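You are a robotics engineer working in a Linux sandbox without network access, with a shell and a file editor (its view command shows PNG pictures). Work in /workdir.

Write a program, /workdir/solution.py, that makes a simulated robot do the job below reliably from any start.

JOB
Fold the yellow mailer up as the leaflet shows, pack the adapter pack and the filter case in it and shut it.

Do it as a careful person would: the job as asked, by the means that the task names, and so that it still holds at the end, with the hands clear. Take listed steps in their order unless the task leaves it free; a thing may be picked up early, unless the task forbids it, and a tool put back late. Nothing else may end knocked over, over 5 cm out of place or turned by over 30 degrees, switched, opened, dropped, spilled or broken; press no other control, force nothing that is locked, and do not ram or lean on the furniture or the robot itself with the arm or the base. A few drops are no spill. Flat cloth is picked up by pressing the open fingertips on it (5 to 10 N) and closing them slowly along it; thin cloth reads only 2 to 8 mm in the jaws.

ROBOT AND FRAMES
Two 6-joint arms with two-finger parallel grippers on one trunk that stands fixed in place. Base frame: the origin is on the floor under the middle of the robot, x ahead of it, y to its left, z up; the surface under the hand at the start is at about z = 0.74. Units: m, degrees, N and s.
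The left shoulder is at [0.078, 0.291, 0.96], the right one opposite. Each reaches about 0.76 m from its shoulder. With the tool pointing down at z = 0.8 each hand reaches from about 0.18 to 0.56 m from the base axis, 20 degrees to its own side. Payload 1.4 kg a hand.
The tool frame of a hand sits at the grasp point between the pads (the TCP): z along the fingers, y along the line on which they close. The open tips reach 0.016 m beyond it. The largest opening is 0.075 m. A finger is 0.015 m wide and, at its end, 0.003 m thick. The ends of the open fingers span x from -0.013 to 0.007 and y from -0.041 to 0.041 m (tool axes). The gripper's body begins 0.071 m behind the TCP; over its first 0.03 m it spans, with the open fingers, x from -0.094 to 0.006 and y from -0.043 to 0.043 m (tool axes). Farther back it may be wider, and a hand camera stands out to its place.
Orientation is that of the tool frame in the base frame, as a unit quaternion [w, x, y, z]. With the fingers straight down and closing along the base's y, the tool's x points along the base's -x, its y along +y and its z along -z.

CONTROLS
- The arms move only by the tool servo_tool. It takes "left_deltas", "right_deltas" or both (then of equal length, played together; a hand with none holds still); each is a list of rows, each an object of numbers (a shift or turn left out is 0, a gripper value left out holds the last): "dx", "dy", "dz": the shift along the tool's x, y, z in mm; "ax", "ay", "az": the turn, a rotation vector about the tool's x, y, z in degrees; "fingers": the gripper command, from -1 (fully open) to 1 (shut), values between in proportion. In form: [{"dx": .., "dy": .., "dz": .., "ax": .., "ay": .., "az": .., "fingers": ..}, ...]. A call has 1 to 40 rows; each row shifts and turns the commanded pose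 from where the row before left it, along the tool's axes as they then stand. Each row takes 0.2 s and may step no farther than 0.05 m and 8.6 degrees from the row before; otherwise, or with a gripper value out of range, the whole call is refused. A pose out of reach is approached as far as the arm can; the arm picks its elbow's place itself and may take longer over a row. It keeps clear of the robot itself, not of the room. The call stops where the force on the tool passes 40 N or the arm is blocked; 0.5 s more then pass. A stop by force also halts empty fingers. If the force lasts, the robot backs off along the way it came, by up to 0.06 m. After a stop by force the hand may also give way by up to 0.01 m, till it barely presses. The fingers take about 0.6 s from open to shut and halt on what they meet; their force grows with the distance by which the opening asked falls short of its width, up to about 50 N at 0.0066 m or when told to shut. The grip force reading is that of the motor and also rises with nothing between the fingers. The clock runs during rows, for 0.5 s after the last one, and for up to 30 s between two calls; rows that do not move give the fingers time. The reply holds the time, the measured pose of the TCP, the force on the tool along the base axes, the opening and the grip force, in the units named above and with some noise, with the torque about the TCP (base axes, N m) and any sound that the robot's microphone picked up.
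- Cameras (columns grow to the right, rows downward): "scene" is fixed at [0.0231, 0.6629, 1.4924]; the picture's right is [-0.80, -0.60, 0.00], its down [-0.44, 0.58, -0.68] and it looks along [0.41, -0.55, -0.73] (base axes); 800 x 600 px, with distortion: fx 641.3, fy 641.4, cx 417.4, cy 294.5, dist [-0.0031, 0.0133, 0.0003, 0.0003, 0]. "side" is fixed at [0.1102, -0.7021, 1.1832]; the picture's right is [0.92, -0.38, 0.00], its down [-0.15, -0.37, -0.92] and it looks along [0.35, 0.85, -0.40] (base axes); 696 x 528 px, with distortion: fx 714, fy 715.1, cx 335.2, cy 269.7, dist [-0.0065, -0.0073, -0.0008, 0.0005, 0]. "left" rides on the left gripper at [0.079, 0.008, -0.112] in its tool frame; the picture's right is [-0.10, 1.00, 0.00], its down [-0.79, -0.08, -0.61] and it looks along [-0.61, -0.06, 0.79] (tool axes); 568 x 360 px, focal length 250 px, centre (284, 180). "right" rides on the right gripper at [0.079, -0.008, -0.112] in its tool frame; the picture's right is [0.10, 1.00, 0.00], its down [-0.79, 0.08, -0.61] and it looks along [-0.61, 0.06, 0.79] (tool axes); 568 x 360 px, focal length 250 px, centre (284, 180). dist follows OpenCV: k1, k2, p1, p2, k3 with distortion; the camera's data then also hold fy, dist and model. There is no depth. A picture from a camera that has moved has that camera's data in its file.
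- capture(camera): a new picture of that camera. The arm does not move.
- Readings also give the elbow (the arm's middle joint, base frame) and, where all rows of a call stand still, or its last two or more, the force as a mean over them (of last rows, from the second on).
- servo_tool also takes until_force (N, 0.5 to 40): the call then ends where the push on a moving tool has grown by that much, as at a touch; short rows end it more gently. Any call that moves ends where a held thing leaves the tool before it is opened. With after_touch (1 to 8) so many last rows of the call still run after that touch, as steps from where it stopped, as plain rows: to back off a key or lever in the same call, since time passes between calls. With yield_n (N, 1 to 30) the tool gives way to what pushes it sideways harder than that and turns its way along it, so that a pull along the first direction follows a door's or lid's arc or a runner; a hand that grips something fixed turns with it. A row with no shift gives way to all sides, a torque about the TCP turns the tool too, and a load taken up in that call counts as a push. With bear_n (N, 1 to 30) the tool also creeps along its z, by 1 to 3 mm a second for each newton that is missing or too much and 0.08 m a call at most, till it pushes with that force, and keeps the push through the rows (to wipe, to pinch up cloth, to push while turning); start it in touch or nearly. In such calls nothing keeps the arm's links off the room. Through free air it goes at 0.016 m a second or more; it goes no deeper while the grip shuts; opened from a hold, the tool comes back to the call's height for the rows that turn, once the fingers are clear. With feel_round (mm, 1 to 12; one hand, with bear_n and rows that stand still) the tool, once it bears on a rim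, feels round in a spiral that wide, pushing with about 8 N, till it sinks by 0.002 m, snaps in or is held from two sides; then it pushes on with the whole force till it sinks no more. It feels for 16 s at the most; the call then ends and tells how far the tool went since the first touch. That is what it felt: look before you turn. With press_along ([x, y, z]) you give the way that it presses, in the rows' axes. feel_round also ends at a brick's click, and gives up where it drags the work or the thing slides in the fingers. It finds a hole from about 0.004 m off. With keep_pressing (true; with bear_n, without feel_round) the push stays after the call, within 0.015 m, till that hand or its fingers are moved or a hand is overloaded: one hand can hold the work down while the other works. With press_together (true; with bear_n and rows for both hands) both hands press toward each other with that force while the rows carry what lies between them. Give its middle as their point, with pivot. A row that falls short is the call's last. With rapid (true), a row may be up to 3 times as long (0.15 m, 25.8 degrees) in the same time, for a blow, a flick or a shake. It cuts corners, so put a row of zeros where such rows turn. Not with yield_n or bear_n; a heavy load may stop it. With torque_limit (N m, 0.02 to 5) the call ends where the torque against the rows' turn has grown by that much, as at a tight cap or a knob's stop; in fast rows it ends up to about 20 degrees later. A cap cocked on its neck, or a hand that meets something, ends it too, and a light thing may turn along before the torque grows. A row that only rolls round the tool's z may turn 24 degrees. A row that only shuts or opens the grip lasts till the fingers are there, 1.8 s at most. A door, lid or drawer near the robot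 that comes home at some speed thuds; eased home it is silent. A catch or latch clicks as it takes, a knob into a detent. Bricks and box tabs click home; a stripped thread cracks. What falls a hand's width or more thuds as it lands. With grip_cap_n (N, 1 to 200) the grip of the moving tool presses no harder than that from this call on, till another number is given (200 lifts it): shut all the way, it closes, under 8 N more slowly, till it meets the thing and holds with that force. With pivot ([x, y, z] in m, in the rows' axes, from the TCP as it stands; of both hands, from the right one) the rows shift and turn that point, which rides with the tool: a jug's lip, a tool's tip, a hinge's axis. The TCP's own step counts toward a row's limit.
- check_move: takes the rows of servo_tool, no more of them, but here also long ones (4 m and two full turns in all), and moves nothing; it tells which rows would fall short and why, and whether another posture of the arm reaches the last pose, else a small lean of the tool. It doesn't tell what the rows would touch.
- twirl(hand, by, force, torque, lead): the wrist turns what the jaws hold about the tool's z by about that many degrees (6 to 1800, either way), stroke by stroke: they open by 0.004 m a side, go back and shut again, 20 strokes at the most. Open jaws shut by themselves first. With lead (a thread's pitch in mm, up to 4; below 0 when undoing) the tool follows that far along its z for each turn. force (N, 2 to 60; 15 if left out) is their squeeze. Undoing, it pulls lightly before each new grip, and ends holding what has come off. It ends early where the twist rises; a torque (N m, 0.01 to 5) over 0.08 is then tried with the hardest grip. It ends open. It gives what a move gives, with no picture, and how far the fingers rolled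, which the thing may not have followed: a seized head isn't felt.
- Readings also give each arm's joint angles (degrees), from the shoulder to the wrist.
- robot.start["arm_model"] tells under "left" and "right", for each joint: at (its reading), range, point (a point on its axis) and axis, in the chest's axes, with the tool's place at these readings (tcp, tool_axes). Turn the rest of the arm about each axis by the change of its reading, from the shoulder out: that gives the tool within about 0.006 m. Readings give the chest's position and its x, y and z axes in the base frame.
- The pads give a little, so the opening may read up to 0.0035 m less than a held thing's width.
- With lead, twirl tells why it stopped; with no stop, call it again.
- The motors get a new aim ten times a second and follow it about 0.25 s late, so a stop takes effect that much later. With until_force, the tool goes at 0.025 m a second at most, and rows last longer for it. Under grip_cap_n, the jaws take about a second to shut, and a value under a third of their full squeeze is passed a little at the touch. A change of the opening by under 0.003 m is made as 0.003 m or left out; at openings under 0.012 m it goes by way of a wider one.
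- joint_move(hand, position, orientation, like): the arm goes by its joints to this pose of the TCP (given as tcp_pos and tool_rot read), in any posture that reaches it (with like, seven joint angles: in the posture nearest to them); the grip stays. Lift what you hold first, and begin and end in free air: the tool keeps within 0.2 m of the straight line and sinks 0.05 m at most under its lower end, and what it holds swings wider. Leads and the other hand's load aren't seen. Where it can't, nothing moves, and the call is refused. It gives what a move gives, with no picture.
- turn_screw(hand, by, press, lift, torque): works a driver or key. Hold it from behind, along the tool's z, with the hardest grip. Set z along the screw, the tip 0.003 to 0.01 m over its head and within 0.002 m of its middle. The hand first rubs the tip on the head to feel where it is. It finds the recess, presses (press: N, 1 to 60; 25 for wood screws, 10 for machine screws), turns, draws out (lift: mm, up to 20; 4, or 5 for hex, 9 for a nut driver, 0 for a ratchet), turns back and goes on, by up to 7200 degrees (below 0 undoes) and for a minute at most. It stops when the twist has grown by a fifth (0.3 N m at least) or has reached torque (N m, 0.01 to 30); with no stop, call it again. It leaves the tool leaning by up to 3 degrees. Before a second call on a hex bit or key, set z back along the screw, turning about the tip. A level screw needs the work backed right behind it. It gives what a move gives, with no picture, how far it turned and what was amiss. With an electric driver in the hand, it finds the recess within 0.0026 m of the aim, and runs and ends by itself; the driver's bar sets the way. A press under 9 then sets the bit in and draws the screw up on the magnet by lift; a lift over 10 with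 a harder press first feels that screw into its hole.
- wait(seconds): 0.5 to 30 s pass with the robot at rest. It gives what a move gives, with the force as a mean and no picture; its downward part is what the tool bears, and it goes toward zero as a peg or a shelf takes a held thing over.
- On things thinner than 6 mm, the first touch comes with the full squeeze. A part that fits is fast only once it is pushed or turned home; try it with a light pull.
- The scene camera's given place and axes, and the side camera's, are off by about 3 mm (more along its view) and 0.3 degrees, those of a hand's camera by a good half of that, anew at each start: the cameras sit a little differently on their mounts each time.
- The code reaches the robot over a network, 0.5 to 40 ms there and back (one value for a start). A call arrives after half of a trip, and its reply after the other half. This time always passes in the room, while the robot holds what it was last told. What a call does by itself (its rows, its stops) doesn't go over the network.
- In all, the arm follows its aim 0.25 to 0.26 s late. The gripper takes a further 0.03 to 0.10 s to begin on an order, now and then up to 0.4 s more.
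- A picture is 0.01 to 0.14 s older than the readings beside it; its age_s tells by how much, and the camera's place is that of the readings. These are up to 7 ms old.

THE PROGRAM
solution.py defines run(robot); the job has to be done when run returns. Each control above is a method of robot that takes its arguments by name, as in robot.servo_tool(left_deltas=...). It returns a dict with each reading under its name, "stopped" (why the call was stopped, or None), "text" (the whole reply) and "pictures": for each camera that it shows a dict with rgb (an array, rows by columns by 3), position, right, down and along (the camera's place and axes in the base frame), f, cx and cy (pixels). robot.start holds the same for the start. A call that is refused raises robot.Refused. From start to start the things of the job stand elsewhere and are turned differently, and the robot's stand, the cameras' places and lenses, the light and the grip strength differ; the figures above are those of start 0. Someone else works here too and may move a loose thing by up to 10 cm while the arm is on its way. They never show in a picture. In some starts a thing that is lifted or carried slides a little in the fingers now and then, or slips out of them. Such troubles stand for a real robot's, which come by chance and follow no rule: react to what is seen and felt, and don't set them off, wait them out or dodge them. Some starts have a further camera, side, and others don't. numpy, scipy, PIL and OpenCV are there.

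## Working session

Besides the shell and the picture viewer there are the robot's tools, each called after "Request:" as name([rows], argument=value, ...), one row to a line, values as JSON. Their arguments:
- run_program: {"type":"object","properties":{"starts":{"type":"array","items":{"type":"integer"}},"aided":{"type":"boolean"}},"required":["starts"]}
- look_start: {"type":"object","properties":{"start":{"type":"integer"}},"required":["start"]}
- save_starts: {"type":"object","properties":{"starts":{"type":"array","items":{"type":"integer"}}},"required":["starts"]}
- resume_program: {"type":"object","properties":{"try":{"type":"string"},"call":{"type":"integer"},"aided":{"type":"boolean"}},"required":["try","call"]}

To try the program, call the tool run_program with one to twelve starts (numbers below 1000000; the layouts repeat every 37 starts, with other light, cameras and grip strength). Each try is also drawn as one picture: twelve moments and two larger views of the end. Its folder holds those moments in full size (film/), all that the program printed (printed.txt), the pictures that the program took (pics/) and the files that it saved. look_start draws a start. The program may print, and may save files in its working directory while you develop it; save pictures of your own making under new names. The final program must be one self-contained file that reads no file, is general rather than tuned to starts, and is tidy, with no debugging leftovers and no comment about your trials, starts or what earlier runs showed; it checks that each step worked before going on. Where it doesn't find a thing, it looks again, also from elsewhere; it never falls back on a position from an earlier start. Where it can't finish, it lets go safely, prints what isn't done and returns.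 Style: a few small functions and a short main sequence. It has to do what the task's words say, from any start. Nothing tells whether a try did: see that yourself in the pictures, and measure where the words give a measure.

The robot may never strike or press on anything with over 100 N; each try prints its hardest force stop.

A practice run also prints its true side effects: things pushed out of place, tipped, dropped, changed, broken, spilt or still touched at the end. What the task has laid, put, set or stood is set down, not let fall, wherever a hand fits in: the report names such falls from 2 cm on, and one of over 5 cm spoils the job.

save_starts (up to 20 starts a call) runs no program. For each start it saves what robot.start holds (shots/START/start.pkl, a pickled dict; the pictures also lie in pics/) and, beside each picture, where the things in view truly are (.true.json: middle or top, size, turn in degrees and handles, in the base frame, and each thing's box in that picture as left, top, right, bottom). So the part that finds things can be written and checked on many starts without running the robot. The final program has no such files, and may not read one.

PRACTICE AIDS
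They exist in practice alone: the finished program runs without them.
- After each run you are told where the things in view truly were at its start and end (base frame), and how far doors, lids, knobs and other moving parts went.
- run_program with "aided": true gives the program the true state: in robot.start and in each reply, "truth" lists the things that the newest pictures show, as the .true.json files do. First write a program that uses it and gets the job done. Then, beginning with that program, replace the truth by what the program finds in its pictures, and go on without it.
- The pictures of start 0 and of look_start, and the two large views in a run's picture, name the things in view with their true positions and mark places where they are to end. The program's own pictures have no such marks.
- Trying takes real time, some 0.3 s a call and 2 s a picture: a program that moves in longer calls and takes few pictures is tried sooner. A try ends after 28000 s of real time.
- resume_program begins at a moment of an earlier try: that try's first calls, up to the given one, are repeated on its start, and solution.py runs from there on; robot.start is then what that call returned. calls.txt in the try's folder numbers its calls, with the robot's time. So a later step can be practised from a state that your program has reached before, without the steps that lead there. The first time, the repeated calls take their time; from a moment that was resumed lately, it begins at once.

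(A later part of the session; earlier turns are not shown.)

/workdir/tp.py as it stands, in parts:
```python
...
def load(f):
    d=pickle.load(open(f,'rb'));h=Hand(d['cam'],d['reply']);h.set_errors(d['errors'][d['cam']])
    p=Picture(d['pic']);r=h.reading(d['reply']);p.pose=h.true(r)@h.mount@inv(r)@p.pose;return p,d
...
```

Request:
run_program(starts=[0,6,22,2], aided=true)

```text
start 0: the program ran to its end; ended at 505 s after 261 calls; force stops 1, the hardest at 42 N; side effects: none; picture: runs/071_start0/film.png
truly, at the start (base frame, m): yellow mailer middle [0.395, 0.176, 0.741], turned -80.0 degrees; adapter pack middle [0.385, -0.105, 0.753], turned -3.0 degrees; yellow mailer inside top [0.399, 0.177, 0.743], turned -80.0 degrees; filter case middle [0.379, -0.195, 0.752], turned -3.0 degrees; goods tray middle [0.382, -0.15, 0.746], turned -3.0 degrees; yellow mailer right inner wall middle [0.427, -0.007, 0.741], turned to 0.0 degrees (shut 90.0, open 0.0); yellow mailer right front ear middle [0.33, 0.053, 0.741], turned to -0.0 degrees (shut 90.0, open 0.0); yellow mailer right wall top middle [0.422, 0.026, 0.741], turned to 0.0 degrees (shut 90.0, open 0.0); yellow mailer right outer wall middle [0.416, 0.059, 0.741], turned to -0.0 degrees (shut 90.0, open 0.0); yellow mailer front wall middle [0.309, 0.161, 0.741], turned to 0.0 degrees (shut 90.0, open 0.0); yellow mailer left front ear middle [0.291, 0.269, 0.741], turned to -0.0 degrees (shut 90.0, open 0.0); yellow mailer left outer wall middle [0.374, 0.293, 0.741], turned to -0.0 degrees (shut 90.0, open 0.0); yellow mailer right back ear middle [0.498, 0.083, 0.741], turned to 0.0 degrees (shut 90.0, open 0.0); yellow mailer back wall middle [0.481, 0.191, 0.741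], turned to -0.0 degrees (shut 90.0, open 0.0); yellow mailer left wall top middle [0.368, 0.327, 0.741], turned to 0.0 degrees (shut 90.0, open 0.0); yellow mailer left inner wall middle [0.362, 0.359, 0.741], turned to 0.0 degrees (shut 90.0, open 0.0)
truly, at the end (base frame, m): yellow mailer middle [0.488, 0.189, 0.741], turned -40.0 degrees; adapter pack middle [0.456, 0.205, 0.752], turned -43.0 degrees; yellow mailer inside top [0.491, 0.193, 0.743], turned -40.0 degrees; filter case middle [0.379, -0.196, 0.752], turned -3.0 degrees; yellow mailer left lid wing middle [0.448, 0.297, 0.858], turned to 0.3 degrees (shut 90.0, open 0.0); yellow mailer left wall top middle [0.423, 0.244, 0.803], turned to 83.6 degrees (shut 90.0, open 0.0); yellow mailer front wall middle [0.452, 0.147, 0.772], turned to 91.2 degrees (shut 90.0, open 0.0); yellow mailer left outer wall middle [0.42, 0.246, 0.772], turned to 89.6 degrees (shut 90.0, open 0.0); yellow mailer left front ear middle [0.403, 0.22, 0.77], turned to 89.5 degrees (shut 90.0, open 0.0); yellow mailer left inner wall middle [0.426, 0.242, 0.773], turned to 95.7 degrees (shut 90.0, open 0.0); yellow mailer right front ear middle [0.534, 0.111, 0.77], turned to 89.5 degrees (shut 90.0, open 0.0); yellow mailer left back ear middle [0.443, 0.268, 0.771], turned to 89.5 degrees (shut 90.0, open 0.0); yellow mailer right wall top middle [0.553, 0.135, 0.803], turned to 82.5 degrees (shut 90.0, open 0.0); goods tray middle [0.382, -0.151, 0.746], turned -3.0 degrees; yellow mailer right inner wall middle [0.55, 0.137, 0.773], turned to 96.8 degrees (shut 90.0, open 0.0); yellow mailer right outer wall middle [0.556, 0.133, 0.772], turned to 89.6 degrees (shut 90.0, open 0.0)
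truly, parts that move: yellow mailer right inner wall turns from 90 (shut) to 0 (open) degrees: 0 at the start, 0 to 106.6 on the way, 96.8 at the end; yellow mailer right front ear turns from 90 (shut) to 0 (open) degrees: -0 at the start, -14.2 to 145.2 on the way, 89.5 at the end; yellow mailer right wall top turns from 90 (shut) to 0 (open) degrees: 0 at the start, -0.7 to 99.4 on the way, 82.5 at the end; yellow mailer right outer wall turns from 90 (shut) to 0 (open) degrees: -0 at the start, -0.2 to 90.4 on the way, 89.6 at the end; yellow mailer front wall turns from 90 (shut) to 0 (open) degrees: 0 at the start, 0 to 141.7 on the way, 91.2 at the end; yellow mailer left front ear turns from 90 (shut) to 0 (open) degrees: -0 at the start, -14.2 to 144.2 on the way, 89.5 at the end; yellow mailer left outer wall turns from 90 (shut) to 0 (open) degrees: -0 at the start, -0.1 to 90.4 on the way, 89.6 at the end; yellow mailer right back ear turns from 90 (shut) to 0 (open) degrees: 0 at the start, -57.1 to 141.3 on the way, 89.5 at the end
  solved 2.5 [5, 5] [396.6 171.5   9.7] [395. 176.  10.]
  solved 2.1 [5, 5] [396.  170.3   9.7] [395. 176.  10.]
pack the adapter pack: the adapter pack is not to be found
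  !STOP 240 see_packed stopped in row 10 (right hand): the force on the tool passed its limit at 42 N (the readings are fro
pack the adapter pack: the arm stopped: stopped in row 10 (right hand): the force on the tool passed its limit at 42 N (the readings are from after the stop); the commanded pose is now the measured one
pack the adapter pack: the adapter pack is not to be found
pack the adapter pack x4
ENDED Failed('could not pack the adapter pack') ['job:85', 'pack_goods:1316', 'achieve:92', 'achieve:1279']

start 6: the program ran to its end; ended at 111 s after 85 calls; force stops 0; side effects: none; picture: runs/071_start6/film.png
truly, at the start (base frame, m): yellow mailer middle [0.401, 0.219, 0.741], turned -87.0 degrees; adapter pack middle [0.326, -0.053, 0.753], turned 76.0 degrees; yellow mailer inside top [0.405, 0.219, 0.743], turned -87.0 degrees; filter case middle [0.414, -0.075, 0.752], turned 76.0 degrees; yellow mailer front wall middle [0.314, 0.214, 0.741], turned to 0.0 degrees (shut 90.0, open 0.0); yellow mailer left front ear middle [0.309, 0.324, 0.741], turned to -0.0 degrees (shut 90.0, open 0.0); yellow mailer left outer wall middle [0.394, 0.338, 0.741], turned to -0.0 degrees (shut 90.0, open 0.0); yellow mailer right front ear middle [0.321, 0.105, 0.741], turned to -0.0 degrees (shut 90.0, open 0.0); yellow mailer left wall top middle [0.392, 0.372, 0.741], turned to 0.0 degrees (shut 90.0, open 0.0); yellow mailer left inner wall middle [0.391, 0.405, 0.741], turned to 0.0 degrees (shut 90.0, open 0.0); yellow mailer right outer wall middle [0.407, 0.1, 0.741], turned to -0.0 degrees (shut 90.0, open 0.0); yellow mailer back wall middle [0.488, 0.224, 0.741], turned to -0.0 degrees (shut 90.0, open 0.0); yellow mailer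 left back ear middle [0.48, 0.334, 0.741], turned to 0.0 degrees (shut 90.0, open 0.0); yellow mailer right wall top middle [0.409, 0.067, 0.741], turned to 0.0 degrees (shut 90.0, open 0.0); yellow mailer right back ear middle [0.492, 0.114, 0.741], turned to 0.0 degrees (shut 90.0, open 0.0); yellow mailer right inner wall middle [0.411, 0.033, 0.741], turned to 0.0 degrees (shut 90.0, open 0.0)
truly, at the end (base frame, m): yellow mailer middle [0.401, 0.22, 0.741], turned -85.0 degrees; adapter pack middle [0.326, -0.053, 0.753], turned 76.0 degrees; yellow mailer inside top [0.405, 0.22, 0.743], turned -85.0 degrees; filter case middle [0.414, -0.075, 0.752], turned 76.0 degrees; yellow mailer left front ear middle [0.307, 0.322, 0.742], turned to 0.1 degrees (shut 90.0, open 0.0); yellow mailer right front ear middle [0.325, 0.103, 0.742], turned to 0.0 degrees (shut 90.0, open 0.0); yellow mailer right wall top middle [0.414, 0.067, 0.742], turned to 0.1 degrees (shut 90.0, open 0.0); yellow mailer right outer wall middle [0.411, 0.101, 0.741], turned to -0.0 degrees (shut 90.0, open 0.0); yellow mailer right inner wall middle [0.417, 0.034, 0.742], turned to 0.0 degrees (shut 90.0, open 0.0); yellow mailer left outer wall middle [0.392, 0.338, 0.742], turned to 0.0 degrees (shut 90.0, open 0.0); yellow mailer left wall top middle [0.389, 0.372, 0.742], turned to 0.1 degrees (shut 90.0, open 0.0); yellow mailer left inner wall middle [0.386, 0.405, 0.742], turned to 0.0 degrees (shut 90.0, open 0.0); goods tray middle [0.37, -0.064, 0.746], turned 76.0 degrees; yellow mailer front wall middle [0.315, 0.212, 0.742], turned to 0.0 degrees (shut 90.0, open 0.0); yellow mailer right back ear middle [0.496, 0.117, 0.742], turned to 0.0 degrees (shut 90.0, open 0.0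); yellow mailer left back ear middle [0.478, 0.336, 0.742], turned to 0.1 degrees (shut 90.0, open 0.0)
truly, parts that move: yellow mailer front wall turns from 90 (shut) to 0 (open) degrees: 0 at the start, 0 to 0 on the way, 0 at the end; yellow mailer left front ear turns from 90 (shut) to 0 (open) degrees: -0 at the start, -0 to 0.1 on the way, 0.1 at the end; yellow mailer left outer wall turns from 90 (shut) to 0 (open) degrees: -0 at the start, -0 to -0 on the way, 0 at the end; yellow mailer right front ear turns from 90 (shut) to 0 (open) degrees: -0 at the start, -0 to -0 on the way, 0 at the end; yellow mailer left wall top turns from 90 (shut) to 0 (open) degrees: 0 at the start, 0 to 0.1 on the way, 0.1 at the end; yellow mailer left inner wall turns from 90 (shut) to 0 (open) degrees: 0 at the start, 0 to 0 on the way, 0 at the end; yellow mailer right outer wall turns from 90 (shut) to 0 (open) degrees: -0 at the start, -0 to -0 on the way, -0 at the end; yellow mailer back wall turns from 90 (shut) to 0 (open) degrees: -0 at the start, -0 to -0 on the way, 0 at the end
  solved 2.2 [5, 5] [400.7 216.    2.8] [401. 219.   3.]
slide the blank within reach x10
ENDED Failed('could not slide the blank within reach') ['job:85', 'lay_out:1289', 'achieve:92', 'achieve:1279']

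start 22: the program ran to its end; ended at 125 s after 88 calls; force stops 0; side effects: none; picture: runs/071_start22/film.png
truly, at the start (base frame, m): yellow mailer middle [0.467, 0.064, 0.741], turned -21.0 degrees; adapter pack middle [0.551, -0.239, 0.753], turned -69.0 degrees; yellow mailer inside top [0.468, 0.067, 0.743], turned -21.0 degrees; filter case middle [0.466, -0.271, 0.752], turned -69.0 degrees; goods tray middle [0.508, -0.255, 0.746], turned -69.0 degrees; yellow mailer front wall middle [0.436, -0.017, 0.741], turned to 0.0 degrees (shut 90.0, open 0.0); yellow mailer left front ear middle [0.334, 0.022, 0.741], turned to -0.0 degrees (shut 90.0, open 0.0); yellow mailer right front ear middle [0.539, -0.055, 0.741], turned to -0.0 degrees (shut 90.0, open 0.0); yellow mailer left lid wing middle [0.435, 0.261, 0.741], turned to 0.0 degrees (shut 90.0, open 0.0); yellow mailer tuck flap middle [0.556, 0.301, 0.741], turned to -0.0 degrees (shut 90.0, open 0.0); yellow mailer left outer wall middle [0.355, 0.106, 0.741], turned to -0.0 degrees (shut 90.0, open 0.0); yellow mailer right outer wall middle [0.578, 0.022, 0.741], turned to -0.0 degrees (shut 90.0, open 0.0); yellow mailer left back ear middle [0.394, 0.183, 0.741], turned to 0.0 degrees (shut 90.0, open 0.0); yellow mailer left wall top middle [0.324, 0.118, 0.741], turned to 0.0 degrees (shut 90.0, open 0.0); yellow mailer right wall top middle [0.61, 0.01, 0.741], turned to 0.0 degrees (shut 90.0, open 0.0); yellow mailer lid middle [0.528, 0.225, 0.741], turned to -0.0 degrees (shut 90.0, open 0.0)
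truly, at the end (base frame, m): yellow mailer middle [0.439, 0.094, 0.742], turned -73.0 degrees; adapter pack middle [0.551, -0.239, 0.753], turned -69.0 degrees; yellow mailer inside top [0.442, 0.095, 0.743], turned -73.0 degrees; filter case middle [0.466, -0.271, 0.752], turned -69.0 degrees; yellow mailer right front ear middle [0.388, -0.036, 0.742], turned to 0.2 degrees (shut 90.0, open 0.0); yellow mailer left front ear middle [0.325, 0.174, 0.742], turned to 0.3 degrees (shut 90.0, open 0.0); yellow mailer left wall top middle [0.394, 0.24, 0.742], turned to 0.2 degrees (shut 90.0, open 0.0); yellow mailer left inner wall middle [0.385, 0.272, 0.742], turned to -0.0 degrees (shut 90.0, open 0.0); yellow mailer left outer wall middle [0.404, 0.208, 0.741], turned to -0.0 degrees (shut 90.0, open 0.0); yellow mailer right outer wall middle [0.473, -0.02, 0.741], turned to -0.0 degrees (shut 90.0, open 0.0); yellow mailer right wall top middle [0.483, -0.052, 0.742], turned to 0.2 degrees (shut 90.0, open 0.0); yellow mailer front wall middle [0.356, 0.069, 0.742], turned to 0.2 degrees (shut 90.0, open 0.0); yellow mailer right inner wall middle [0.492, -0.084, 0.742], turned to 0.1 degrees (shut 90.0, open 0.0); yellow mailer left back ear middle [0.489, 0.224, 0.742], turned to 0.3 degrees (shut 90.0, open 0.0); yellow mailer right back ear middle [0.552, 0.014, 0.742], turned to 0.1 degrees (shut 90.0, open 0.0); yellow mailer back wall middle [0.522, 0.119, 0.742], turned to 0.0 degrees (shut 90.0, open 0.0)
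truly, parts that move: yellow mailer front wall turns from 90 (shut) to 0 (open) degrees: 0 at the start, 0 to 0.2 on the way, 0.2 at the end; yellow mailer left front ear turns from 90 (shut) to 0 (open) degrees: -0 at the start, -0 to 0.3 on the way, 0.3 at the end; yellow mailer right front ear turns from 90 (shut) to 0 (open) degrees: -0 at the start, -0 to 0.2 on the way, 0.2 at the end; yellow mailer left lid wing turns from 90 (shut) to 0 (open) degrees: 0 at the start, 0 to 0.2 on the way, 0.2 at the end; yellow mailer tuck flap turns from 90 (shut) to 0 (open) degrees: -0 at the start, -0 to -0 on the way, -0 at the end; yellow mailer left outer wall turns from 90 (shut) to 0 (open) degrees: -0 at the start, -0 to 0.2 on the way, -0 at the end; yellow mailer right outer wall turns from 90 (shut) to 0 (open) degrees: -0 at the start, -0 to -0 on the way, -0 at the end; yellow mailer left back ear turns from 90 (shut) to 0 (open) degrees: 0 at the start, 0 to 0.3 on the way, 0.3 at the end
  solved 2.0 [5, 5] [474.6  69.7  69.7] [467.  64.  69.]
slide the blank within reach x10
ENDED Failed('could not slide the blank within reach') ['job:85', 'lay_out:1289', 'achieve:92', 'achieve:1279']

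start 2: the program ran to its end; ended at 511 s after 280 calls; force stops 0; side effects: none; picture: runs/071_start2/film.png
truly, at the start (base frame, m): yellow mailer middle [0.417, 0.047, 0.741], turned -94.0 degrees; adapter pack middle [0.597, -0.298, 0.753], turned 158.0 degrees; yellow mailer inside top [0.421, 0.047, 0.743], turned -94.0 degrees; filter case middle [0.631, -0.215, 0.752], turned 158.0 degrees; yellow mailer left inner wall middle [0.431, 0.233, 0.741], turned to 0.0 degrees (shut 90.0, open 0.0); yellow mailer left front ear middle [0.339, 0.163, 0.741], turned to -0.0 degrees (shut 90.0, open 0.0); yellow mailer left wall top middle [0.428, 0.199, 0.741], turned to 0.0 degrees (shut 90.0, open 0.0); yellow mailer left outer wall middle [0.426, 0.166, 0.741], turned to -0.0 degrees (shut 90.0, open 0.0); yellow mailer left back ear middle [0.51, 0.15, 0.741], turned to 0.0 degrees (shut 90.0, open 0.0); yellow mailer front wall middle [0.33, 0.053, 0.741], turned to 0.0 degrees (shut 90.0, open 0.0)
truly, at the end (base frame, m): yellow mailer middle [0.402, 0.12, 0.741], turned -84.0 degrees; adapter pack middle [0.597, -0.298, 0.753], turned 158.0 degrees; yellow mailer inside top [0.406, 0.121, 0.743], turned -84.0 degrees; filter case middle [0.631, -0.215, 0.752], turned 158.0 degrees; yellow mailer right wall top middle [0.411, 0.036, 0.803], turned to 81.7 degrees (shut 90.0, open 0.0); yellow mailer right lid wing middle [0.471, 0.028, 0.858], turned to 0.1 degrees (shut 90.0, open 0.0); yellow mailer left wall top middle [0.392, 0.205, 0.803], turned to 84.5 degrees (shut 90.0, open 0.0); yellow mailer left lid wing middle [0.449, 0.226, 0.858], turned to 0.4 degrees (shut 90.0, open 0.0); yellow mailer right front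 ear middle [0.38, 0.032, 0.77], turned to 89.5 degrees (shut 90.0, open 0.0); yellow mailer left front ear middle [0.361, 0.201, 0.77], turned to 89.5 degrees (shut 90.0, open 0.0); yellow mailer right outer wall middle [0.412, 0.032, 0.772], turned to 89.6 degrees (shut 90.0, open 0.0); yellow mailer right inner wall middle [0.411, 0.039, 0.773], turned to 97.6 degrees (shut 90.0, open 0.0); yellow mailer left outer wall middle [0.392, 0.208, 0.772], turned to 89.6 degrees (shut 90.0, open 0.0); yellow mailer left inner wall middle [0.393, 0.201, 0.773], turned to 94.8 degrees (shut 90.0, open 0.0); yellow mailer right back ear middle [0.443, 0.039, 0.771], turned to 89.5 degrees (shut 90.0, open 0.0); yellow mailer left back ear middle [0.424, 0.208, 0.771], turned to 89.5 degrees (shut 90.0, open 0.0)
truly, parts that move: yellow mailer left inner wall turns from 90 (shut) to 0 (open) degrees: 0 at the start, 0 to 110.9 on the way, 94.8 at the end; yellow mailer left front ear turns from 90 (shut) to 0 (open) degrees: -0 at the start, -11.9 to 141.4 on the way, 89.5 at the end; yellow mailer left wall top turns from 90 (shut) to 0 (open) degrees: 0 at the start, -0.4 to 99.4 on the way, 84.5 at the end; yellow mailer left outer wall turns from 90 (shut) to 0 (open) degrees: -0 at the start, -0 to 90.4 on the way, 89.6 at the end; yellow mailer left back ear turns from 90 (shut) to 0 (open) degrees: 0 at the start, -49.3 to 144 on the way, 89.5 at the end; yellow mailer front wall turns from 90 (shut) to 0 (open) degrees: 0 at the start, 0 to 140.6 on the way, 90.4 at the end; yellow mailer right inner wall turns from 90 (shut) to 0 (open) degrees: 0 at the start, 0 to 111.1 on the way, 97.6 at the end; yellow mailer right wall top turns from 90 (shut) to 0 (open) degrees: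 0 at the start, -0.7 to 99.5 on the way, 81.7 at the end
  solved 2.2 [5, 5] [411.3  47.5  -4.3] [417.  47.  -4.]
slide the blank within reach x9
  solved 2.3 [5, 5] [394.4 123.6   5.6] [402. 121.   6.]
  !STOP 185 roll_side stopped in row 3 (left hand): the held thing left the tool; the commanded pose is now the measured o
pack the adapter pack: the adapter pack is not to be found
pack the adapter pack: the adapter pack is not to be found
pack the adapter pack: the adapter pack is not to be found
pack the adapter pack: the adapter pack is not to be found
pack the adapter pack x4
ENDED Failed('could not pack the adapter pack') ['job:85', 'pack_goods:1316', 'achieve:92', 'achieve:1279']
```

```bash
cd /workdir && sed -n 14,75p runs/071_start6/log.txt | cut -c1-200; echo ======; sed -n 24,110p runs/071_start22/log.txt | grep -v "survey" | cut -c1-200
```

```text
14 sight_blank:672 capture  
15 park:598 L[-50,291,202][-1,0,2]w0F[-4,-3,-2]   
16 sight_blank:671 R[-11,131,111][-1,1,1]w0F[0,0,1]   
17 sight_blank:672 capture  
18 sight_blank:671 R[-60,60,132][0,0,2]w0F[-2,-3,0]   
19 sight_blank:672 capture  
20 sight_blank:671 R[-62,90,129][-2,0,-1]w0F[2,3,0]   
21 sight_blank:672 capture  
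22 sight_blank:671 R[-31,99,131][-1,-1,1]w0F[-3,-2,0]   
23 sight_blank:672 capture  
24 sight_blank:671 R[-50,89,131][0,-1,1]w0F[-3,-4,0]   
25 sight_blank:672 capture  
  solved 2.2 [5, 5] [400.7 216.    2.8] [401. 219.   3.]
ACT slide the blank within reach 1
26 drag:785 L[-6,97,12][0,2,1]w0F[0,1,3] R[4,95,10][-2,0,-1]w0F[-1,-2,1]   
27 drag:786 L[-15,95,1][39,4,5]w0F[4,3,13] R[8,98,2][-21,2,4]w0F[-9,-5,9]   
28 drag:788 L[-18,94,71][-1,0,-2]w0F[-1,0,-3] R[16,92,71][-2,-1,-1]w0F[-4,-4,-2]  M=(401,219,3,1,0) 
29 survey:701 L[-71,131,150][-1,1,0]w75F[-1,0,-1] R[-70,131,149][0,1,-1]w75F[2,3,0]   
30 survey:702 capture  
31 survey:702 capture  
  seen 0.84 0.88 [401.5 215.7   2.9] [ 0.5 -3.3 -0.1] 
ACT slide the blank within reach 2
32 drag:785 L[-7,96,11][-1,1,1]w0F[-2,0,3] R[5,96,11][-1,1,1]w0F[-2,-2,1]   
33 drag:786 L[-16,95,2][38,3,6]w0F[6,1,10] R[10,100,1][-19,4,4]w0F[-2,3,11]  M=(401,219,4,0,0) 
34 drag:788 L[-19,94,72][-1,1,0]w0F[-2,0,0] R[17,93,72][0,-1,-1]w0F[8,9,0]  M=(401,219,4,1,0) 
35 survey:701 L[-70,129,149][0,-1,-1]w75F[3,2,0] R[-71,131,149][-1,1,-1]w75F[2,3,0]   
36 survey:702 capture  
37 survey:702 capture  
  seen 0.84 0.88 [402.1 215.7   3.5] [ 1.1 -3.3 -0.5] 
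ACT slide the blank within reach 3
38 drag:785 L[-5,91,11][1,-3,1]w0F[0,1,2] R[5,94,11][-1,-1,0]w0F[-7,-10,2]   
39 drag:786 L[-12,92,1][40,0,6]w0F[6,1,13] R[9,98,2][-19,1,4]w0F[-8,-4,9]  M=(402,219,4,0,0) 
40 drag:788 L[-17,91,70][-1,-2,-3]w0F[1,0,-3] R[17,94,71][0,1,-2]w0F[-7,-6,-1]   
41 survey:701 L[-70,130,149][0,0,-1]w75F[2,2,0] R[-69,133,147][1,3,-3]w75F[3,4,0]   
42 survey:702 capture  
43 survey:702 capture  
  seen 0.83 0.88 [402.  215.8   3.5] [-0.  -3.2 -0.5] 
ACT slide the blank within reach 4
44 drag:785 L[-6,94,10][-1,0,-1]w0F[-3,1,3] R[5,93,12][0,-1,2]w0F[-6,-8,3]   
45 drag:786 L[-14,94,1][38,1,6]w0F[5,2,13] R[9,97,1][-19,1,4]w0F[-9,-6,9]   
46 drag:788 L[-18,93,71][-2,0,-2]w0F[0,0,-2] R[14,93,70][-2,-1,-2]w0F[-6,-8,1]  M=(401,219,4,1,0) 
47 survey:701 L[-69,130,149][1,0,-1]w75F[1,0,0] R[-71,133,147][-1,3,-3]w75F[1,3,0]   
48 survey:702 capture  
49 survey:702 capture  
  seen 0.81 0.88 [401.6 216.    3.6] [ 0.6 -3.  -0.4] 
ACT slide the blank within reach 5
50 drag:785 L[-6,93,9][0,-2,-2]w0F[0,0,2] R[5,94,12][-1,-1,1]w0F[0,0,2]   
51 drag:786 L[-13,92,1][38,0,6]w0F[6,-1,14] R[7,99,1][-20,2,4]w0F[-9,-5,10]  M=(401,219,4,0,0) 
52 drag:788 L[-19,94,73][-4,0,0]w0F[2,0,-2] R[13,93,70][-3,0,-3]w0F[-7,-8,-1]  M=(401,219,4,1,0) 
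53 survey:701 L[-72,131,149][-2,1,-1]w75F[0,0,1] R[-74,132,147][-4,2,-3]w75F[3,4,0]   
54 survey:702 capture  
55 survey:702 capture  
  seen 0.83 0.88 [402.1 215.8   3.8] [ 1.1 -3.2 -0.2] 
ACT slide the blank within reach 6
56 drag:785 L[-5,93,13][0,-2,3]w0F[-1,0,3] R[4,96,10][-2,1,0]w0F[0,-1,1]   
57 drag:786 L[-14,92,1][37,0,6]w0F[4,1,13] R[7,100,1][-19,3,4]w0F[-12,-8,12]  M=(401,219,4,0,0) 
58 drag:788 L[-15,93,71][0,-1,-1]w0F[4,1,-2] R[14,95,71][-1,1,-2]w0F[-6,-6,-1]  M=(401,219,4,1,0) 
59 survey:701 L[-71,130,148][-1,0,-2]w75F[2,2,0] R[-71,129,147][-1,-1,-3]w75F[2,3,1]   
60 survey:702 capture  
61 survey:702 capture  
  seen 0.82 0.88 [401.6 216.1   3.9] [ 0.6 -2.9 -0.1] 
ACT slide the blank within reach 7
======
24 sight_blank:671 R[-72,-30,130][0,0,0]w0F[-3,-1,0]   
25 sight_blank:672 capture  
  solved 2.0 [5, 5] [474.6  69.7  69.7] [467.  64.  69.]
ACT slide the blank within reach 1
26 park:598 R[-370,-7,202][-1,0,2]w0F[5,1,0]   
27 drag:785 L[-1,2,11][-1,2,0]w0F[0,0,1]   
28 drag:786 L[20,42,2][-12,-45,12]w0F[3,-4,10]  M=(444,87,68,0,0) 
29 drag:788 L[22,52,70][-2,1,-2]w0F[1,0,-3]  M=(442,89,68,1,0) 
  seen 0.86 0.91 [449.1  94.5  68.1] [7.1 5.5 0.1] 
ACT slide the blank within reach 2
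33 drag:785 L[44,83,12][-2,0,1]w0F[0,1,4] R[-47,84,11][-1,1,0]w0F[-1,0,1]   
34 drag:786 L[87,15,4][-12,26,1]w0F[-8,1,12] R[-87,11,2][27,29,11]w0F[4,-2,10]  M=(447,78,35,0,0) 
35 drag:788 L[93,5,72][-1,1,-1]w0F[0,0,-3] R[-97,5,70][-2,0,-3]w0F[1,2,-4]  M=(447,78,35,1,0) 
  seen 0.84 0.90 [453.7  84.5  35.2] [6.7 6.5 0.2] 
ACT slide the blank within reach 3
39 park:598 R[-293,218,200][0,0,0]w75F[-4,-2,-2]   
40 drag:785 L[-1,0,11][-1,0,1]w0F[0,0,4]   
41 drag:786 L[0,21,2][12,-44,12]w0F[3,-5,11]  M=(440,89,34,0,0) 
42 drag:788 L[-3,31,71][-2,0,-2]w0F[2,-1,-3]  M=(439,90,34,1,0) 
  seen 0.85 0.90 [445.8  95.4  34.4] [6.8 5.4 0.4] 
ACT slide the blank within reach 4
46 drag:785 L[20,92,11][0,-1,0]w0F[-1,1,2] R[-21,93,10][-1,0,-1]w0F[-4,-2,0]   
47 drag:786 L[44,84,4][-27,16,0]w0F[-3,-2,12] R[-49,80,2][41,10,13]w0F[8,0,10]  M=(441,88,23,0,0) 
48 drag:788 L[54,77,72][-3,1,-1]w0F[0,-1,-2] R[-55,78,71][2,2,-2]w0F[4,4,-2]  M=(442,88,23,0,0) 
  seen 0.85 0.91 [449.7  92.4  23. ] [ 7.7  4.4 -0. ] 
ACT slide the blank within reach 5
52 drag:785 L[7,92,10][-3,-2,-1]w0F[-4,1,3] R[-10,95,11][1,1,1]w0F[-5,-4,2]   
53 drag:786 L[17,93,3][-31,8,0]w0F[-10,-1,14] R[-22,93,2][45,1,14]w0F[9,2,10]  M=(443,87,20,0,0) 
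54 drag:788 L[30,90,72][-1,0,-1]w0F[0,0,-2] R[-31,90,72][1,0,0]w0F[1,0,-3]  M=(443,87,19,1,0) 
  seen 0.84 0.91 [450.8  92.5  19.8] [7.8 5.5 0.8] 
ACT slide the blank within reach 6
58 drag:785 L[6,95,9][-3,1,-1]w0F[-1,0,2] R[-6,95,12][2,0,2]w0F[-2,0,2]   
59 drag:786 L[7,97,3][-33,8,0]w0F[-10,0,16] R[-14,93,2][45,-3,14]w0F[7,2,10]  M=(443,87,19,0,0) 
60 drag:788 L[22,90,71][-2,-2,-2]w0F[-1,0,-2] R[-25,95,70][-1,3,-3]w0F[-5,-3,0]  M=(444,87,19,1,0) 
  seen 0.83 0.90 [451.6  92.6  19.8] [7.6 5.6 0.8] 
ACT slide the blank within reach 7
64 drag:785 L[3,93,8][-5,-2,-2]w0F[0,0,2] R[-7,94,13][1,0,2]w0F[0,-1,2]   
65 drag:786 L[10,94,3][-30,5,1]w0F[-5,-1,11] R[-16,94,2][43,-2,14]w0F[8,3,10]  M=(444,87,18,0,0) 
66 drag:788 L[21,90,70][-3,-2,-3]w0F[1,0,-3] R[-25,94,70][-1,2,-2]w0F[-4,-4,0]  M=(444,87,17,0,0) 
  seen 0.80 0.91 [452.7  92.   17.9] [8.7 5.  0.9] 
ACT slide the blank within reach 8
70 park:598 R[-214,296,200][0,-1,0]w75F[0,0,-1]   
71 drag:785 L[-3,-1,10][-3,-1,0]w0F[0,1,2]   
72 drag:786 L[-8,14,2][26,-37,12]w0F[4,-5,10]  M=(439,93,17,0,0) 
73 drag:788 L[-15,21,71][-3,-2,-1]w0F[2,0,-3]  M=(438,94,17,0,0) 
  seen 0.85 0.90 [444.9  99.2  17.3] [6.9 5.2 0.3] 
ACT slide the blank within reach 9
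77 drag:785 L[4,94,10][-2,0,-1]w0F[-1,0,2] R[-5,95,14][1,0,3]w0F[0,0,1]   
78 drag:786 L[6,97,3][-28,6,0]w0F[-9,0,15] R[-14,94,2][39,-6,14]w0F[6,2,11]   
79 drag:788 L[14,92,71][-4,-2,-2]w0F[1,0,-2] R[-18,96,69][1,3,-3]w0F[-1,1,-3]   
  seen 0.84 0.90 [446.3  99.1  17.3] [8.3 5.1 0.3] 
ACT slide the blank within reach 10
83 drag:785 L[5,94,10][-1,0,-1]w0F[0,-1,2] R[-6,94,13][0,0,3]w0F[1,0,3]   
84 drag:786 L[7,96,3][-28,4,0]w0F[-10,-1,13] R[-13,93,2][40,-6,13]w0F[7,1,12]  M=(439,94,17,0,0) 
85 drag:788 L[14,93,70][-4,0,-2]w0F[1,0,-2] R[-17,93,71][1,0,-1]w0F[0,0,-3]  M=(439,94,17,1,0) 
  seen 0.85 0.91 [445.9  99.9  17.3] [6.9 5.9 0.3] 
slide the blank within reach x10
```

```bash
cd /workdir && awk '/ACT pack/{f=1} f' runs/071_start0/log.txt | cut -c1-210 | head -90; grep -n "seen\|ACT\|MARK" runs/071_start0/log.txt | cut -c1-200 | head -50
```

```text
ACT pack the adapter pack 1
167 find_good:1089 R[-46,466,240][1,-2,0]w75F[-3,-1,-2]   
168 find_good:1090 capture  
169 pick:1120 R[-54,237,79][1,-1,0]w75F[0,-1,1]   
170 pick:1121 capture  
171 pick:1126 R[-54,244,9][0,0,0]w75F[3,1,-2]   
172 pick:1127 R[-53,243,9][1,-1,0]w52F[3,1,0]  ada=(383,-106,753,-2,0) 
173 pack:1155 R[-55,243,38][-1,-1,-1]w52F[0,0,-4]  ada=(381,-107,782,-2,0) 
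174 pack:1157 R[1,-36,59][-1,-1,1]w52F[0,0,1]  ada=(380,180,802,-82,11) 
175 pack:1159 R[1,-36,14][-1,-1,1]w52F[0,2,2]  ada=(380,180,757,-82,12) 
176 pack:1161 R[2,-36,13][0,-1,0]w61F[0,-1,2]  ada=(379,181,752,-82,0) 
177 pack:1162 R[-11,-35,91][-1,0,-4]w61F[-2,-4,-1]   
178 see_packed:1080 R[-20,-37,129][0,-2,0]w72F[-5,-7,0]   
179 see_packed:1082 capture  
180 see_packed:1083 R[-20,158,131][0,-2,1]w72F[6,5,0]   
181 survey:701 L[-75,167,167][5,-3,-3]w0F[2,0,1] R[-81,168,169][-1,-2,-1]w33F[0,-1,-2]   
182 survey:702 capture  
183 survey:702 capture  
  seen 0.35 0.85 [393.9 139.6   9.9] [ 1.9 -7.4 -1.1] 
ACT pack the adapter pack 2
184 find_good:1089 R[-45,467,240][0,-2,0]w75F[-1,0,-1]   
185 find_good:1090 capture  
186 find_good:1089 R[-17,308,240][0,-3,0]w75F[3,1,1]   
187 find_good:1090 capture  
188 find_good:1089 R[-120,374,240][-1,-1,0]w75F[4,0,1]   
189 find_good:1090 capture  
190 find_good:1089 R[-49,192,259][-1,-2,-1]w75F[-2,-2,-2]   
191 find_good:1090 capture  
192 see_packed:1080 R[-23,-34,122][-3,1,-8]w75F[5,8,-1]   
193 see_packed:1082 capture  
194 see_packed:1083 R[-17,157,130][3,-3,0]w75F[2,1,2]   
195 pick:1120 R[52,-56,76][-1,-2,-3]w75F[-3,-7,-1]  lid=-2 M=(431,163,26,0,0) ada=(411,192,752,-66,0) 
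196 pick:1121 capture M=(431,163,26,1,0) ada=(411,193,752,-66,0) 
197 find_good:1089 R[-46,467,239][-1,-1,-1]w75F[3,0,1]  tf=-1 M=(433,165,25,0,0) ada=(413,194,752,-68,0) 
198 find_good:1090 capture  
199 find_good:1089 R[-18,309,240][-1,-2,0]w75F[-2,-1,0]   
200 find_good:1090 capture  
201 find_good:1089 R[-121,373,239][-1,-2,-1]w75F[2,0,1]   
202 find_good:1090 capture  
203 find_good:1089 R[-48,193,259][0,-1,-1]w75F[-3,-3,-2]   
204 find_good:1090 capture  
205 see_packed:1080 R[-20,-36,129][0,-1,-1]w75F[-5,-8,-1]   
206 see_packed:1082 capture  
207 see_packed:1083 R[-19,159,130][1,-1,0]w75F[2,4,2]   
208 pick:1120 R[20,84,127][1,-1,0]w75F[-6,-7,-2]   
209 pick:1120 R[58,9,122][0,-1,-1]w75F[3,2,0]   
210 pick:1120 R[72,-18,120][-22,46,41]w75F[7,6,-1]  M=(440,164,29,0,0) ada=(418,192,752,-64,0) 
211 pick:1120 R[72,-17,119][-23,47,40]w75F[5,4,-1]   
212 pick:1121 capture  
213 find_good:1089 R[76,-18,123][120,-487,-117]w75F[0,0,-2]   
214 find_good:1090 capture  
215 find_good:1089 R[116,126,61][134,-186,-179]w75F[12,5,-2]  lid=-1 rlw=-1 M=(459,160,31,0,0) ada=(435,188,752,-61,0) 
216 find_good:1090 capture  
217 find_good:1089 R[134,109,75][254,-266,-165]w75F[-6,-3,0]   
218 find_good:1090 capture  
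219 find_good:1089 R[145,114,78][193,-81,-182]w75F[-6,-2,1]   
220 find_good:1090 capture  
221 see_packed:1080 R[142,113,63][162,148,-67]w75F[-1,-2,2]   
222 see_packed:1082 capture  
223 see_packed:1083 R[35,119,60][55,-41,-70]w75F[6,2,-1]   
224 back_off:610 L[-105,173,206][3,0,-4]w20F[1,-2,-2]   
225 back_off:610 R[37,119,62][5,-25,-138]w75F[0,0,0]   
226 survey:701 L[-79,168,167][1,-2,-3]w0F[2,1,2] R[-75,145,33][5,-25,-137]w0F[1,2,-2]   
227 survey:702 capture  
228 survey:702 capture  
  seen 0.30 0.79 [458.6 154.5  30.8] [-0.4 -5.5 -0.2] 
229 survey:701 L[-71,126,146][-1,-4,-4]w75F[-2,-2,0] R[-64,104,14][6,-26,-136]w74F[-2,-1,0]   
230 survey:702 capture  
231 survey:702 capture  
  seen 0.31 0.78 [460.2 154.2  30.1] [ 1.2 -5.8 -0.9] 
ACT pack the adapter pack 3
232 find_good:1089 R[-258,382,99][11,-22,-141]w74F[2,1,0]   
233 find_good:1090 capture  
234 find_good:1089 R[-176,245,101][13,-21,-139]w74F[-2,-1,0]   
235 find_good:1090 capture  
236 find_good:1089 R[-294,267,99][13,-22,-141]w74F[3,1,-1]   
237 find_good:1090 capture  
238 find_good:1089 R[-164,123,123][13,-22,-137]w74F[-3,-2,-1]   
239 find_good:1090 capture  
240 see_packed:1080 R[-24,134,1][-4,168,-129]w74F[4,4,6]  fw=91 lwt=84 M=(488,189,50,0,0) ada=(456,205,752,-43,0) 
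  !STOP 240 see_packed stopped in row 10 (right hand): the force on the tool passed its limit at 42 N (the readings are fro
241 back_off:610 L[-88,207,201][-1,0,0]w75F[1,0,0]  bw=90 
242 back_off:610 R[-47,135,195][1,1,-5]w74F[-8,-5,-2]  lid=0 
243 survey:701 L[-76,197,171][-1,0,1]w0F[-1,0,1] R[-134,137,163][0,-1,-7]w20F[-4,-3,-1]   
244 survey:702 capture  
245 survey:702 capture  
  seen 0.35 0.90 [490.9 183.5  50.2] [ 2.9 -5.5  0.2] 
ACT pack the adapter pack 4
246 find_good:1089 R[-435,280,231][-1,-2,-9]w75F[3,1,2]   
247 find_good:1090 capture  
50:MARK (1, 'lay_out') call 47 t=59.0 real=113
51:ACT lift the front wall 1
61:  seen 0.81 0.92 [396.5 170.2   9.7] [ 0.5 -6.8 -0.3] fw=7/6
62:MARK (1, 'lift the front wall') call 56 t=77.2 real=148
63:ACT fold the front wall 1
74:  seen 0.70 0.88 [397.  171.6   9.4] [-0.  -6.4 -0.6] fw=85/84 lfe=-1/-0 rfe=0/-0
75:MARK (1, 'fold the front wall') call 66 t=109.2 real=222
76:ACT fold the back wall 1
99:  seen 0.71 0.87 [396.2 170.9   9.4] [ 1.2 -6.1 -0.6] fw=77/76 bw=93/94 lfe=-1/-0 lbe=-30/-30 rfe=0/-0 rbe=-29/-30
100:MARK (1, 'fold the back wall') call 88 t=171.0 real=358
101:MARK (2, 'raise_walls') call 88 t=171.0 real=358
102:ACT fold the right ears 1
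117:  seen 0.66 0.88 [397.  169.7   9.6] [ 1.  -7.3 -0.4] fw=81/80 bw=85/85 lfe=-1/-0 lbe=-29/-30 rfe=86/86 rbe=85/84
118:MARK (2, 'fold the right ears') call 102 t=219.0 real=491
119:ACT fold the left ears 1
137:  seen 0.62 0.89 [397.7 171.    9.5] [ 1.7 -7.  -0.5] fw=81/80 bw=93/92 lfe=85/86 lbe=85/85 rfe=86/86 rbe=84/84
138:MARK (2, 'fold the left ears') call 119 t=273.9 real=642
139:MARK (3, 'fold_all_ears') call 119 t=273.9 real=642
140:ACT lock the left side 1
160:  seen 0.47 0.90 [393.5 166.7   9.6] [ 1.5 -6.3 -0.4] low=93/90
161:MARK (3, 'lock the left side') call 138 t=309.1 real=741
162:ACT lock the right side 1
183:  seen 0.46 0.91 [395.6 169.6   9.9] [ 1.6 -5.4 -0.1] row=93/90
184:MARK (3, 'lock the right side') call 158 t=340.6 real=818
185:MARK (4, 'lock_sides') call 158 t=340.6 real=818
186:ACT slide the mailer within reach 1
195:  seen 0.40 0.91 [392.7 139.1  10.2] [ 0.7 -7.9 -0.8] 
196:MARK (4, 'slide the mailer within reach') call 166 t=353.4 real=842
197:ACT pack the adapter pack 1
215:  seen 0.35 0.85 [393.9 139.6   9.9] [ 1.9 -7.4 -1.1] 
216:ACT pack the adapter pack 2
262:  seen 0.30 0.79 [458.6 154.5  30.8] [-0.4 -5.5 -0.2] 
266:  seen 0.31 0.78 [460.2 154.2  30.1] [ 1.2 -5.8 -0.9] 
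267:ACT pack the adapter pack 3
283:  seen 0.35 0.90 [490.9 183.5  50.2] [ 2.9 -5.5  0.2] 
284:ACT pack the adapter pack 4
301:  seen 0.40 0.88 [491.5 181.9  49.4] [ 3.5 -7.1 -0.6] 
```

```bash
cd /workdir && ls runs/071_start0 | head -20; sed -n '208,214p' runs/071_start0/calls.txt | cut -c1-300; cat tp.py; python - <<'E'
import pickle
for n in (212,214,216):
    d=pickle.load(open(f'/workdir/runs/071_start0/pic{n}.pkl','rb'));print(d['reply']['text'][:900]);print(d['reply'].keys())
E
```

```text
calls.txt
film
film.png
log.txt
pic002.pkl
pic003.pkl
pic006.pkl
pic008.pkl
pic010.pkl
pic012.pkl
pic014.pkl
pic017.pkl
pic019.pkl
pic021.pkl
pic023.pkl
pic025.pkl
pic028.pkl
pic030.pkl
pic032.pkl
pic034.pkl
208 429.2 s servo_tool
209 437.8 s servo_tool
210 441.6 s servo_tool
211 442.5 s servo_tool
212 442.5 s capture
213 443.5 s servo_tool
214 443.5 s capture
import glob,pickle,time,re
from final import *
np.set_printoptions(precision=1,suppress=True,linewidth=220)
SHORT={n:''.join(w[0] for w in n.split()) for n in NAMES[1:]};SHORT['lid']='lid'
LONG={v:k for k,v in SHORT.items()}
def load(f):
    d=pickle.load(open(f,'rb'));h=Hand(d['cam'],d['reply']);h.set_errors(d['errors'][d['cam']])
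    p=Picture(d['pic']);r=h.reading(d['reply']);p.pose=h.true(r)@h.mount@inv(r)@p.pose;return p,d
def pairs(pat='runs/*/pic*.pkl'):
    fs=sorted(glob.glob(pat))
    for f in fs:
        n=int(re.search(r'pic(\d+)',f)[1]);g=f.replace(f'pic{n:03d}',f'pic{n+1:03d}')
        if g in fs:
            (a,da),(b,db)=load(f),load(g)
            if da['cam']=='left' and db['cam']=='right': yield f,[a,b],db
def true_mailer(d):
    t=d['truth'];m=t['yellow mailer']
    return Mailer(on_table(m['centre'][0]*1000,m['centre'][1]*1000,m['yaw']+90),{n:t[n]['now'] if n in t else 0. for n in NAMES[1:]})
def names(s): return [LONG[kk] for k in s.split() for kk in ([k] if k in LONG else ['l'+k,'r'+k])]
def overlay(p,m):
    im=p.rgb[...,::-1].clip(0,255).astype(np.uint8).copy()
    for o in np.split(p.pixels(apply(m.frame,carry(panel_poses(m.fold),VERTEX_OWNER,VERTEX))),VERTEX_ENDS): cv2.polylines(im,[np.round(o*16).astype(np.int32)],True,(255,0,0),1,cv2.LINE_AA,4)
    return im
clock: 442.5
left_tcp_pos: [0.2812, 0.296, 0.9189]
left_tool_rot: [0.283, 0.042, 0.958, -0.002]
left_wrist_force: [1.1, 0.5, 0.7]
left_mean force: [1.02, 0.34, 0.0]
left_torque: [-0.05, -0.01, -0.09]
left_gripper_width: 0.0
left_gripper_force: 34.4
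left_joint angles: [1.0, -32.6, 0.0, 145.0, 34.6, 89.0, -3.7]
left_elbow: [-0.0622, 0.3021, 1.1823]
right_tcp_pos: [0.4615, 0.1682, 0.8833]
right_tool_rot: [-0.099, 0.582, 0.785, 0.188]
right_wrist_force: [4.8, 4.2, -0.6]
right_mean force: [4.73, 3.73, -0.06]
right_torque: [0.01, -0.01, -0.03]
right_gripper_width: 0.0749
right_gripper_force: 0.0
right_joint angles: [41.8, 70.4, 0.0, 24.4, 65.8, 74.6, 117.5]
right_elbow: [0.2599, -0.121, 1.0479]
right joints allow a turn about the tool's z of: [0.0, 0.0]
chest position: [0.0001, -0.0001, 0.9599]
chest axes: [[1.0, 0.0, 0.0], [0.0, 1.0, 0.0], [0.0, 0.0, 1.0]]
dict_keys(['stopped', 'text', 'clock', 'left_tcp_pos', 'left_tool_rot', 'left_wrist_force', 'left_mean force', 'left_torque', 'left_gripper_width', 'left_gripper_force', 'left_joint angles', 'left_elbow', 'right_tcp_pos', 'right_tool_rot', 'right_wrist_force', 'right_mean force', 'right_torque', 'right_gripper_width', 'right_gripper_force', 'right_joint angles', 'right_elbow', "right joints allow a turn about the tool's z of", 'chest position', 'chest axes', 'truth'])
clock: 443.5
left_tcp_pos: [0.2812, 0.296, 0.9189]
left_tool_rot: [0.283, 0.042, 0.958, -0.002]
left_wrist_force: [0.7, 0.3, 0.7]
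left_torque: [-0.02, 0.03, -0.07]
left_gripper_width: 0.0
left_gripper_force: 34.1
left_joint angles: [1.0, -32.6, 0.0, 145.0, 34.6, 89.0, -3.7]
left_elbow: [-0.0622, 0.3021, 1.1823]
right_tcp_pos: [0.4651, 0.169, 0.8871]
right_tool_rot: [-0.102, 0.582, 0.784, 0.192]
right_wrist_force: [0.1, -0.2, -1.8]
right_torque: [-0.02, 0.01, 0.0]
right_gripper_width: 0.0749
right_gripper_force: 0.1
right_joint angles: [41.5, 73.6, 0.0, 17.3, 69.2, 74.3, 117.5]
right_elbow: [0.265, -0.119, 1.0339]
right hand out of reach, approached as far as the arm can: row 1 (row 1: joint 6 at its end (1 is at the shoulder); short by 0.038 m and 6.0 degrees)
right joints allow a turn about the tool's z of: [0.0, 0.0]
chest position: [0.0001, -0.0001, 0.9599]
chest axes: [[1.0, 0.0, 0.0
dict_keys(['stopped', 'text', 'clock', 'left_tcp_pos', 'left_tool_rot', 'left_wrist_force', 'left_torque', 'left_gripper_width', 'left_gripper_force', 'left_joint angles', 'left_elbow', 'right_tcp_pos', 'right_tool_rot', 'right_wrist_force', 'right_torque', 'right_gripper_width', 'right_gripper_force', 'right_joint angles', 'right_elbow', 'right hand out of reach, approached as far as the arm can', "right joints allow a turn about the tool's z of", 'chest position', 'chest axes', 'truth'])
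clock: 445.8
left_tcp_pos: [0.2812, 0.296, 0.9189]
left_tool_rot: [0.283, 0.042, 0.958, -0.002]
left_wrist_force: [0.4, 0.5, 1.0]
left_mean force: [0.39, 0.08, 0.19]
left_torque: [-0.05, 0.01, -0.08]
left_gripper_width: 0.0
left_gripper_force: 34.0
left_joint angles: [1.0, -32.6, 0.0, 145.0, 34.6, 89.0, -3.6]
left_elbow: [-0.0622, 0.3021, 1.1823]
right_tcp_pos: [0.5323, 0.0358, 0.8229]
right_tool_rot: [-0.093, 0.585, 0.787, 0.171]
right_wrist_force: [12.0, 5.1, -1.5]
right_mean force: [7.66, 2.93, -1.09]
right_torque: [-0.05, 0.05, -0.04]
right_gripper_width: 0.0749
right_gripper_force: 0.0
right_joint angles: [26.1, 67.0, 0.0, 43.5, 56.3, 71.5, 101.5]
right_elbow: [0.2962, -0.1841, 1.0628]
right joints allow a turn about the tool's z of: [10.0, -20.0]
chest position: [0.0001, -0.0001, 0.9599]
chest axes: [[1.0, 0.0, 0.0], [0.0, 1.0, 0.0], [0.0, 0.0, 1.0]]
dict_keys(['stopped', 'text', 'clock', 'left_tcp_pos', 'left_tool_rot', 'left_wrist_force', 'left_mean force', 'left_torque', 'left_gripper_width', 'left_gripper_force', 'left_joint angles', 'left_elbow', 'right_tcp_pos', 'right_tool_rot', 'right_wrist_force', 'right_mean force', 'right_torque', 'right_gripper_width', 'right_gripper_force', 'right_joint angles', 'right_elbow', "right joints allow a turn about the tool's z of", 'chest position', 'chest axes', 'truth'])
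```

```bash
cd /workdir && awk '/ACT pack/{f=1} f' runs/071_start2/log.txt | cut -c1-150 | head -14; python - <<'E'
from tp import *
import glob
fs=['runs/071_start0/pic168.pkl','runs/071_start0/pic170.pkl','runs/071_start0/pic179.pkl']+[f for f in sorted(glob.glob('runs/071_start2/pic2*.pkl')) if pickle.load(open(f,'rb'))['where']=='find_good'][:3]
ims=[]
for f in fs:
    p,d=load(f);ims.append(np.asarray(d['pic']['rgb'])[...,::-1]);print(f)
cv2.imwrite('v/a.png',np.vstack([np.hstack(ims[:3]),np.hstack(ims[3:6])]))
E
```

```text
ACT pack the adapter pack 1
217 find_good:1089 R[-17,456,241][1,0,1]w75F[0,0,0]   
218 find_good:1090 capture  
219 find_good:1089 R[2,296,240][1,-2,0]w75F[-3,-2,-2]   
220 find_good:1090 capture  
221 find_good:1089 R[-98,366,239][0,0,-1]w75F[-2,-1,-1]   
222 find_good:1090 capture  
223 find_good:1089 R[-35,183,258][1,1,-1]w75F[-3,-2,-2]   
224 find_good:1090 capture  
225 see_packed:1080 R[-22,-33,127][-2,2,-2]w75F[1,2,0]   
226 see_packed:1082 capture  
227 see_packed:1083 R[-20,161,128][0,1,-2]w75F[4,4,1]   
228 back_off:610 L[-105,169,209][1,-1,-1]w20F[0,1,-2]   
229 back_off:610 R[-38,162,196][0,1,-4]w75F[0,-1,-2]   
runs/071_start0/pic168.pkl
runs/071_start0/pic170.pkl
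runs/071_start0/pic179.pkl
runs/071_start2/pic218.pkl
runs/071_start2/pic220.pkl
runs/071_start2/pic222.pkl
```

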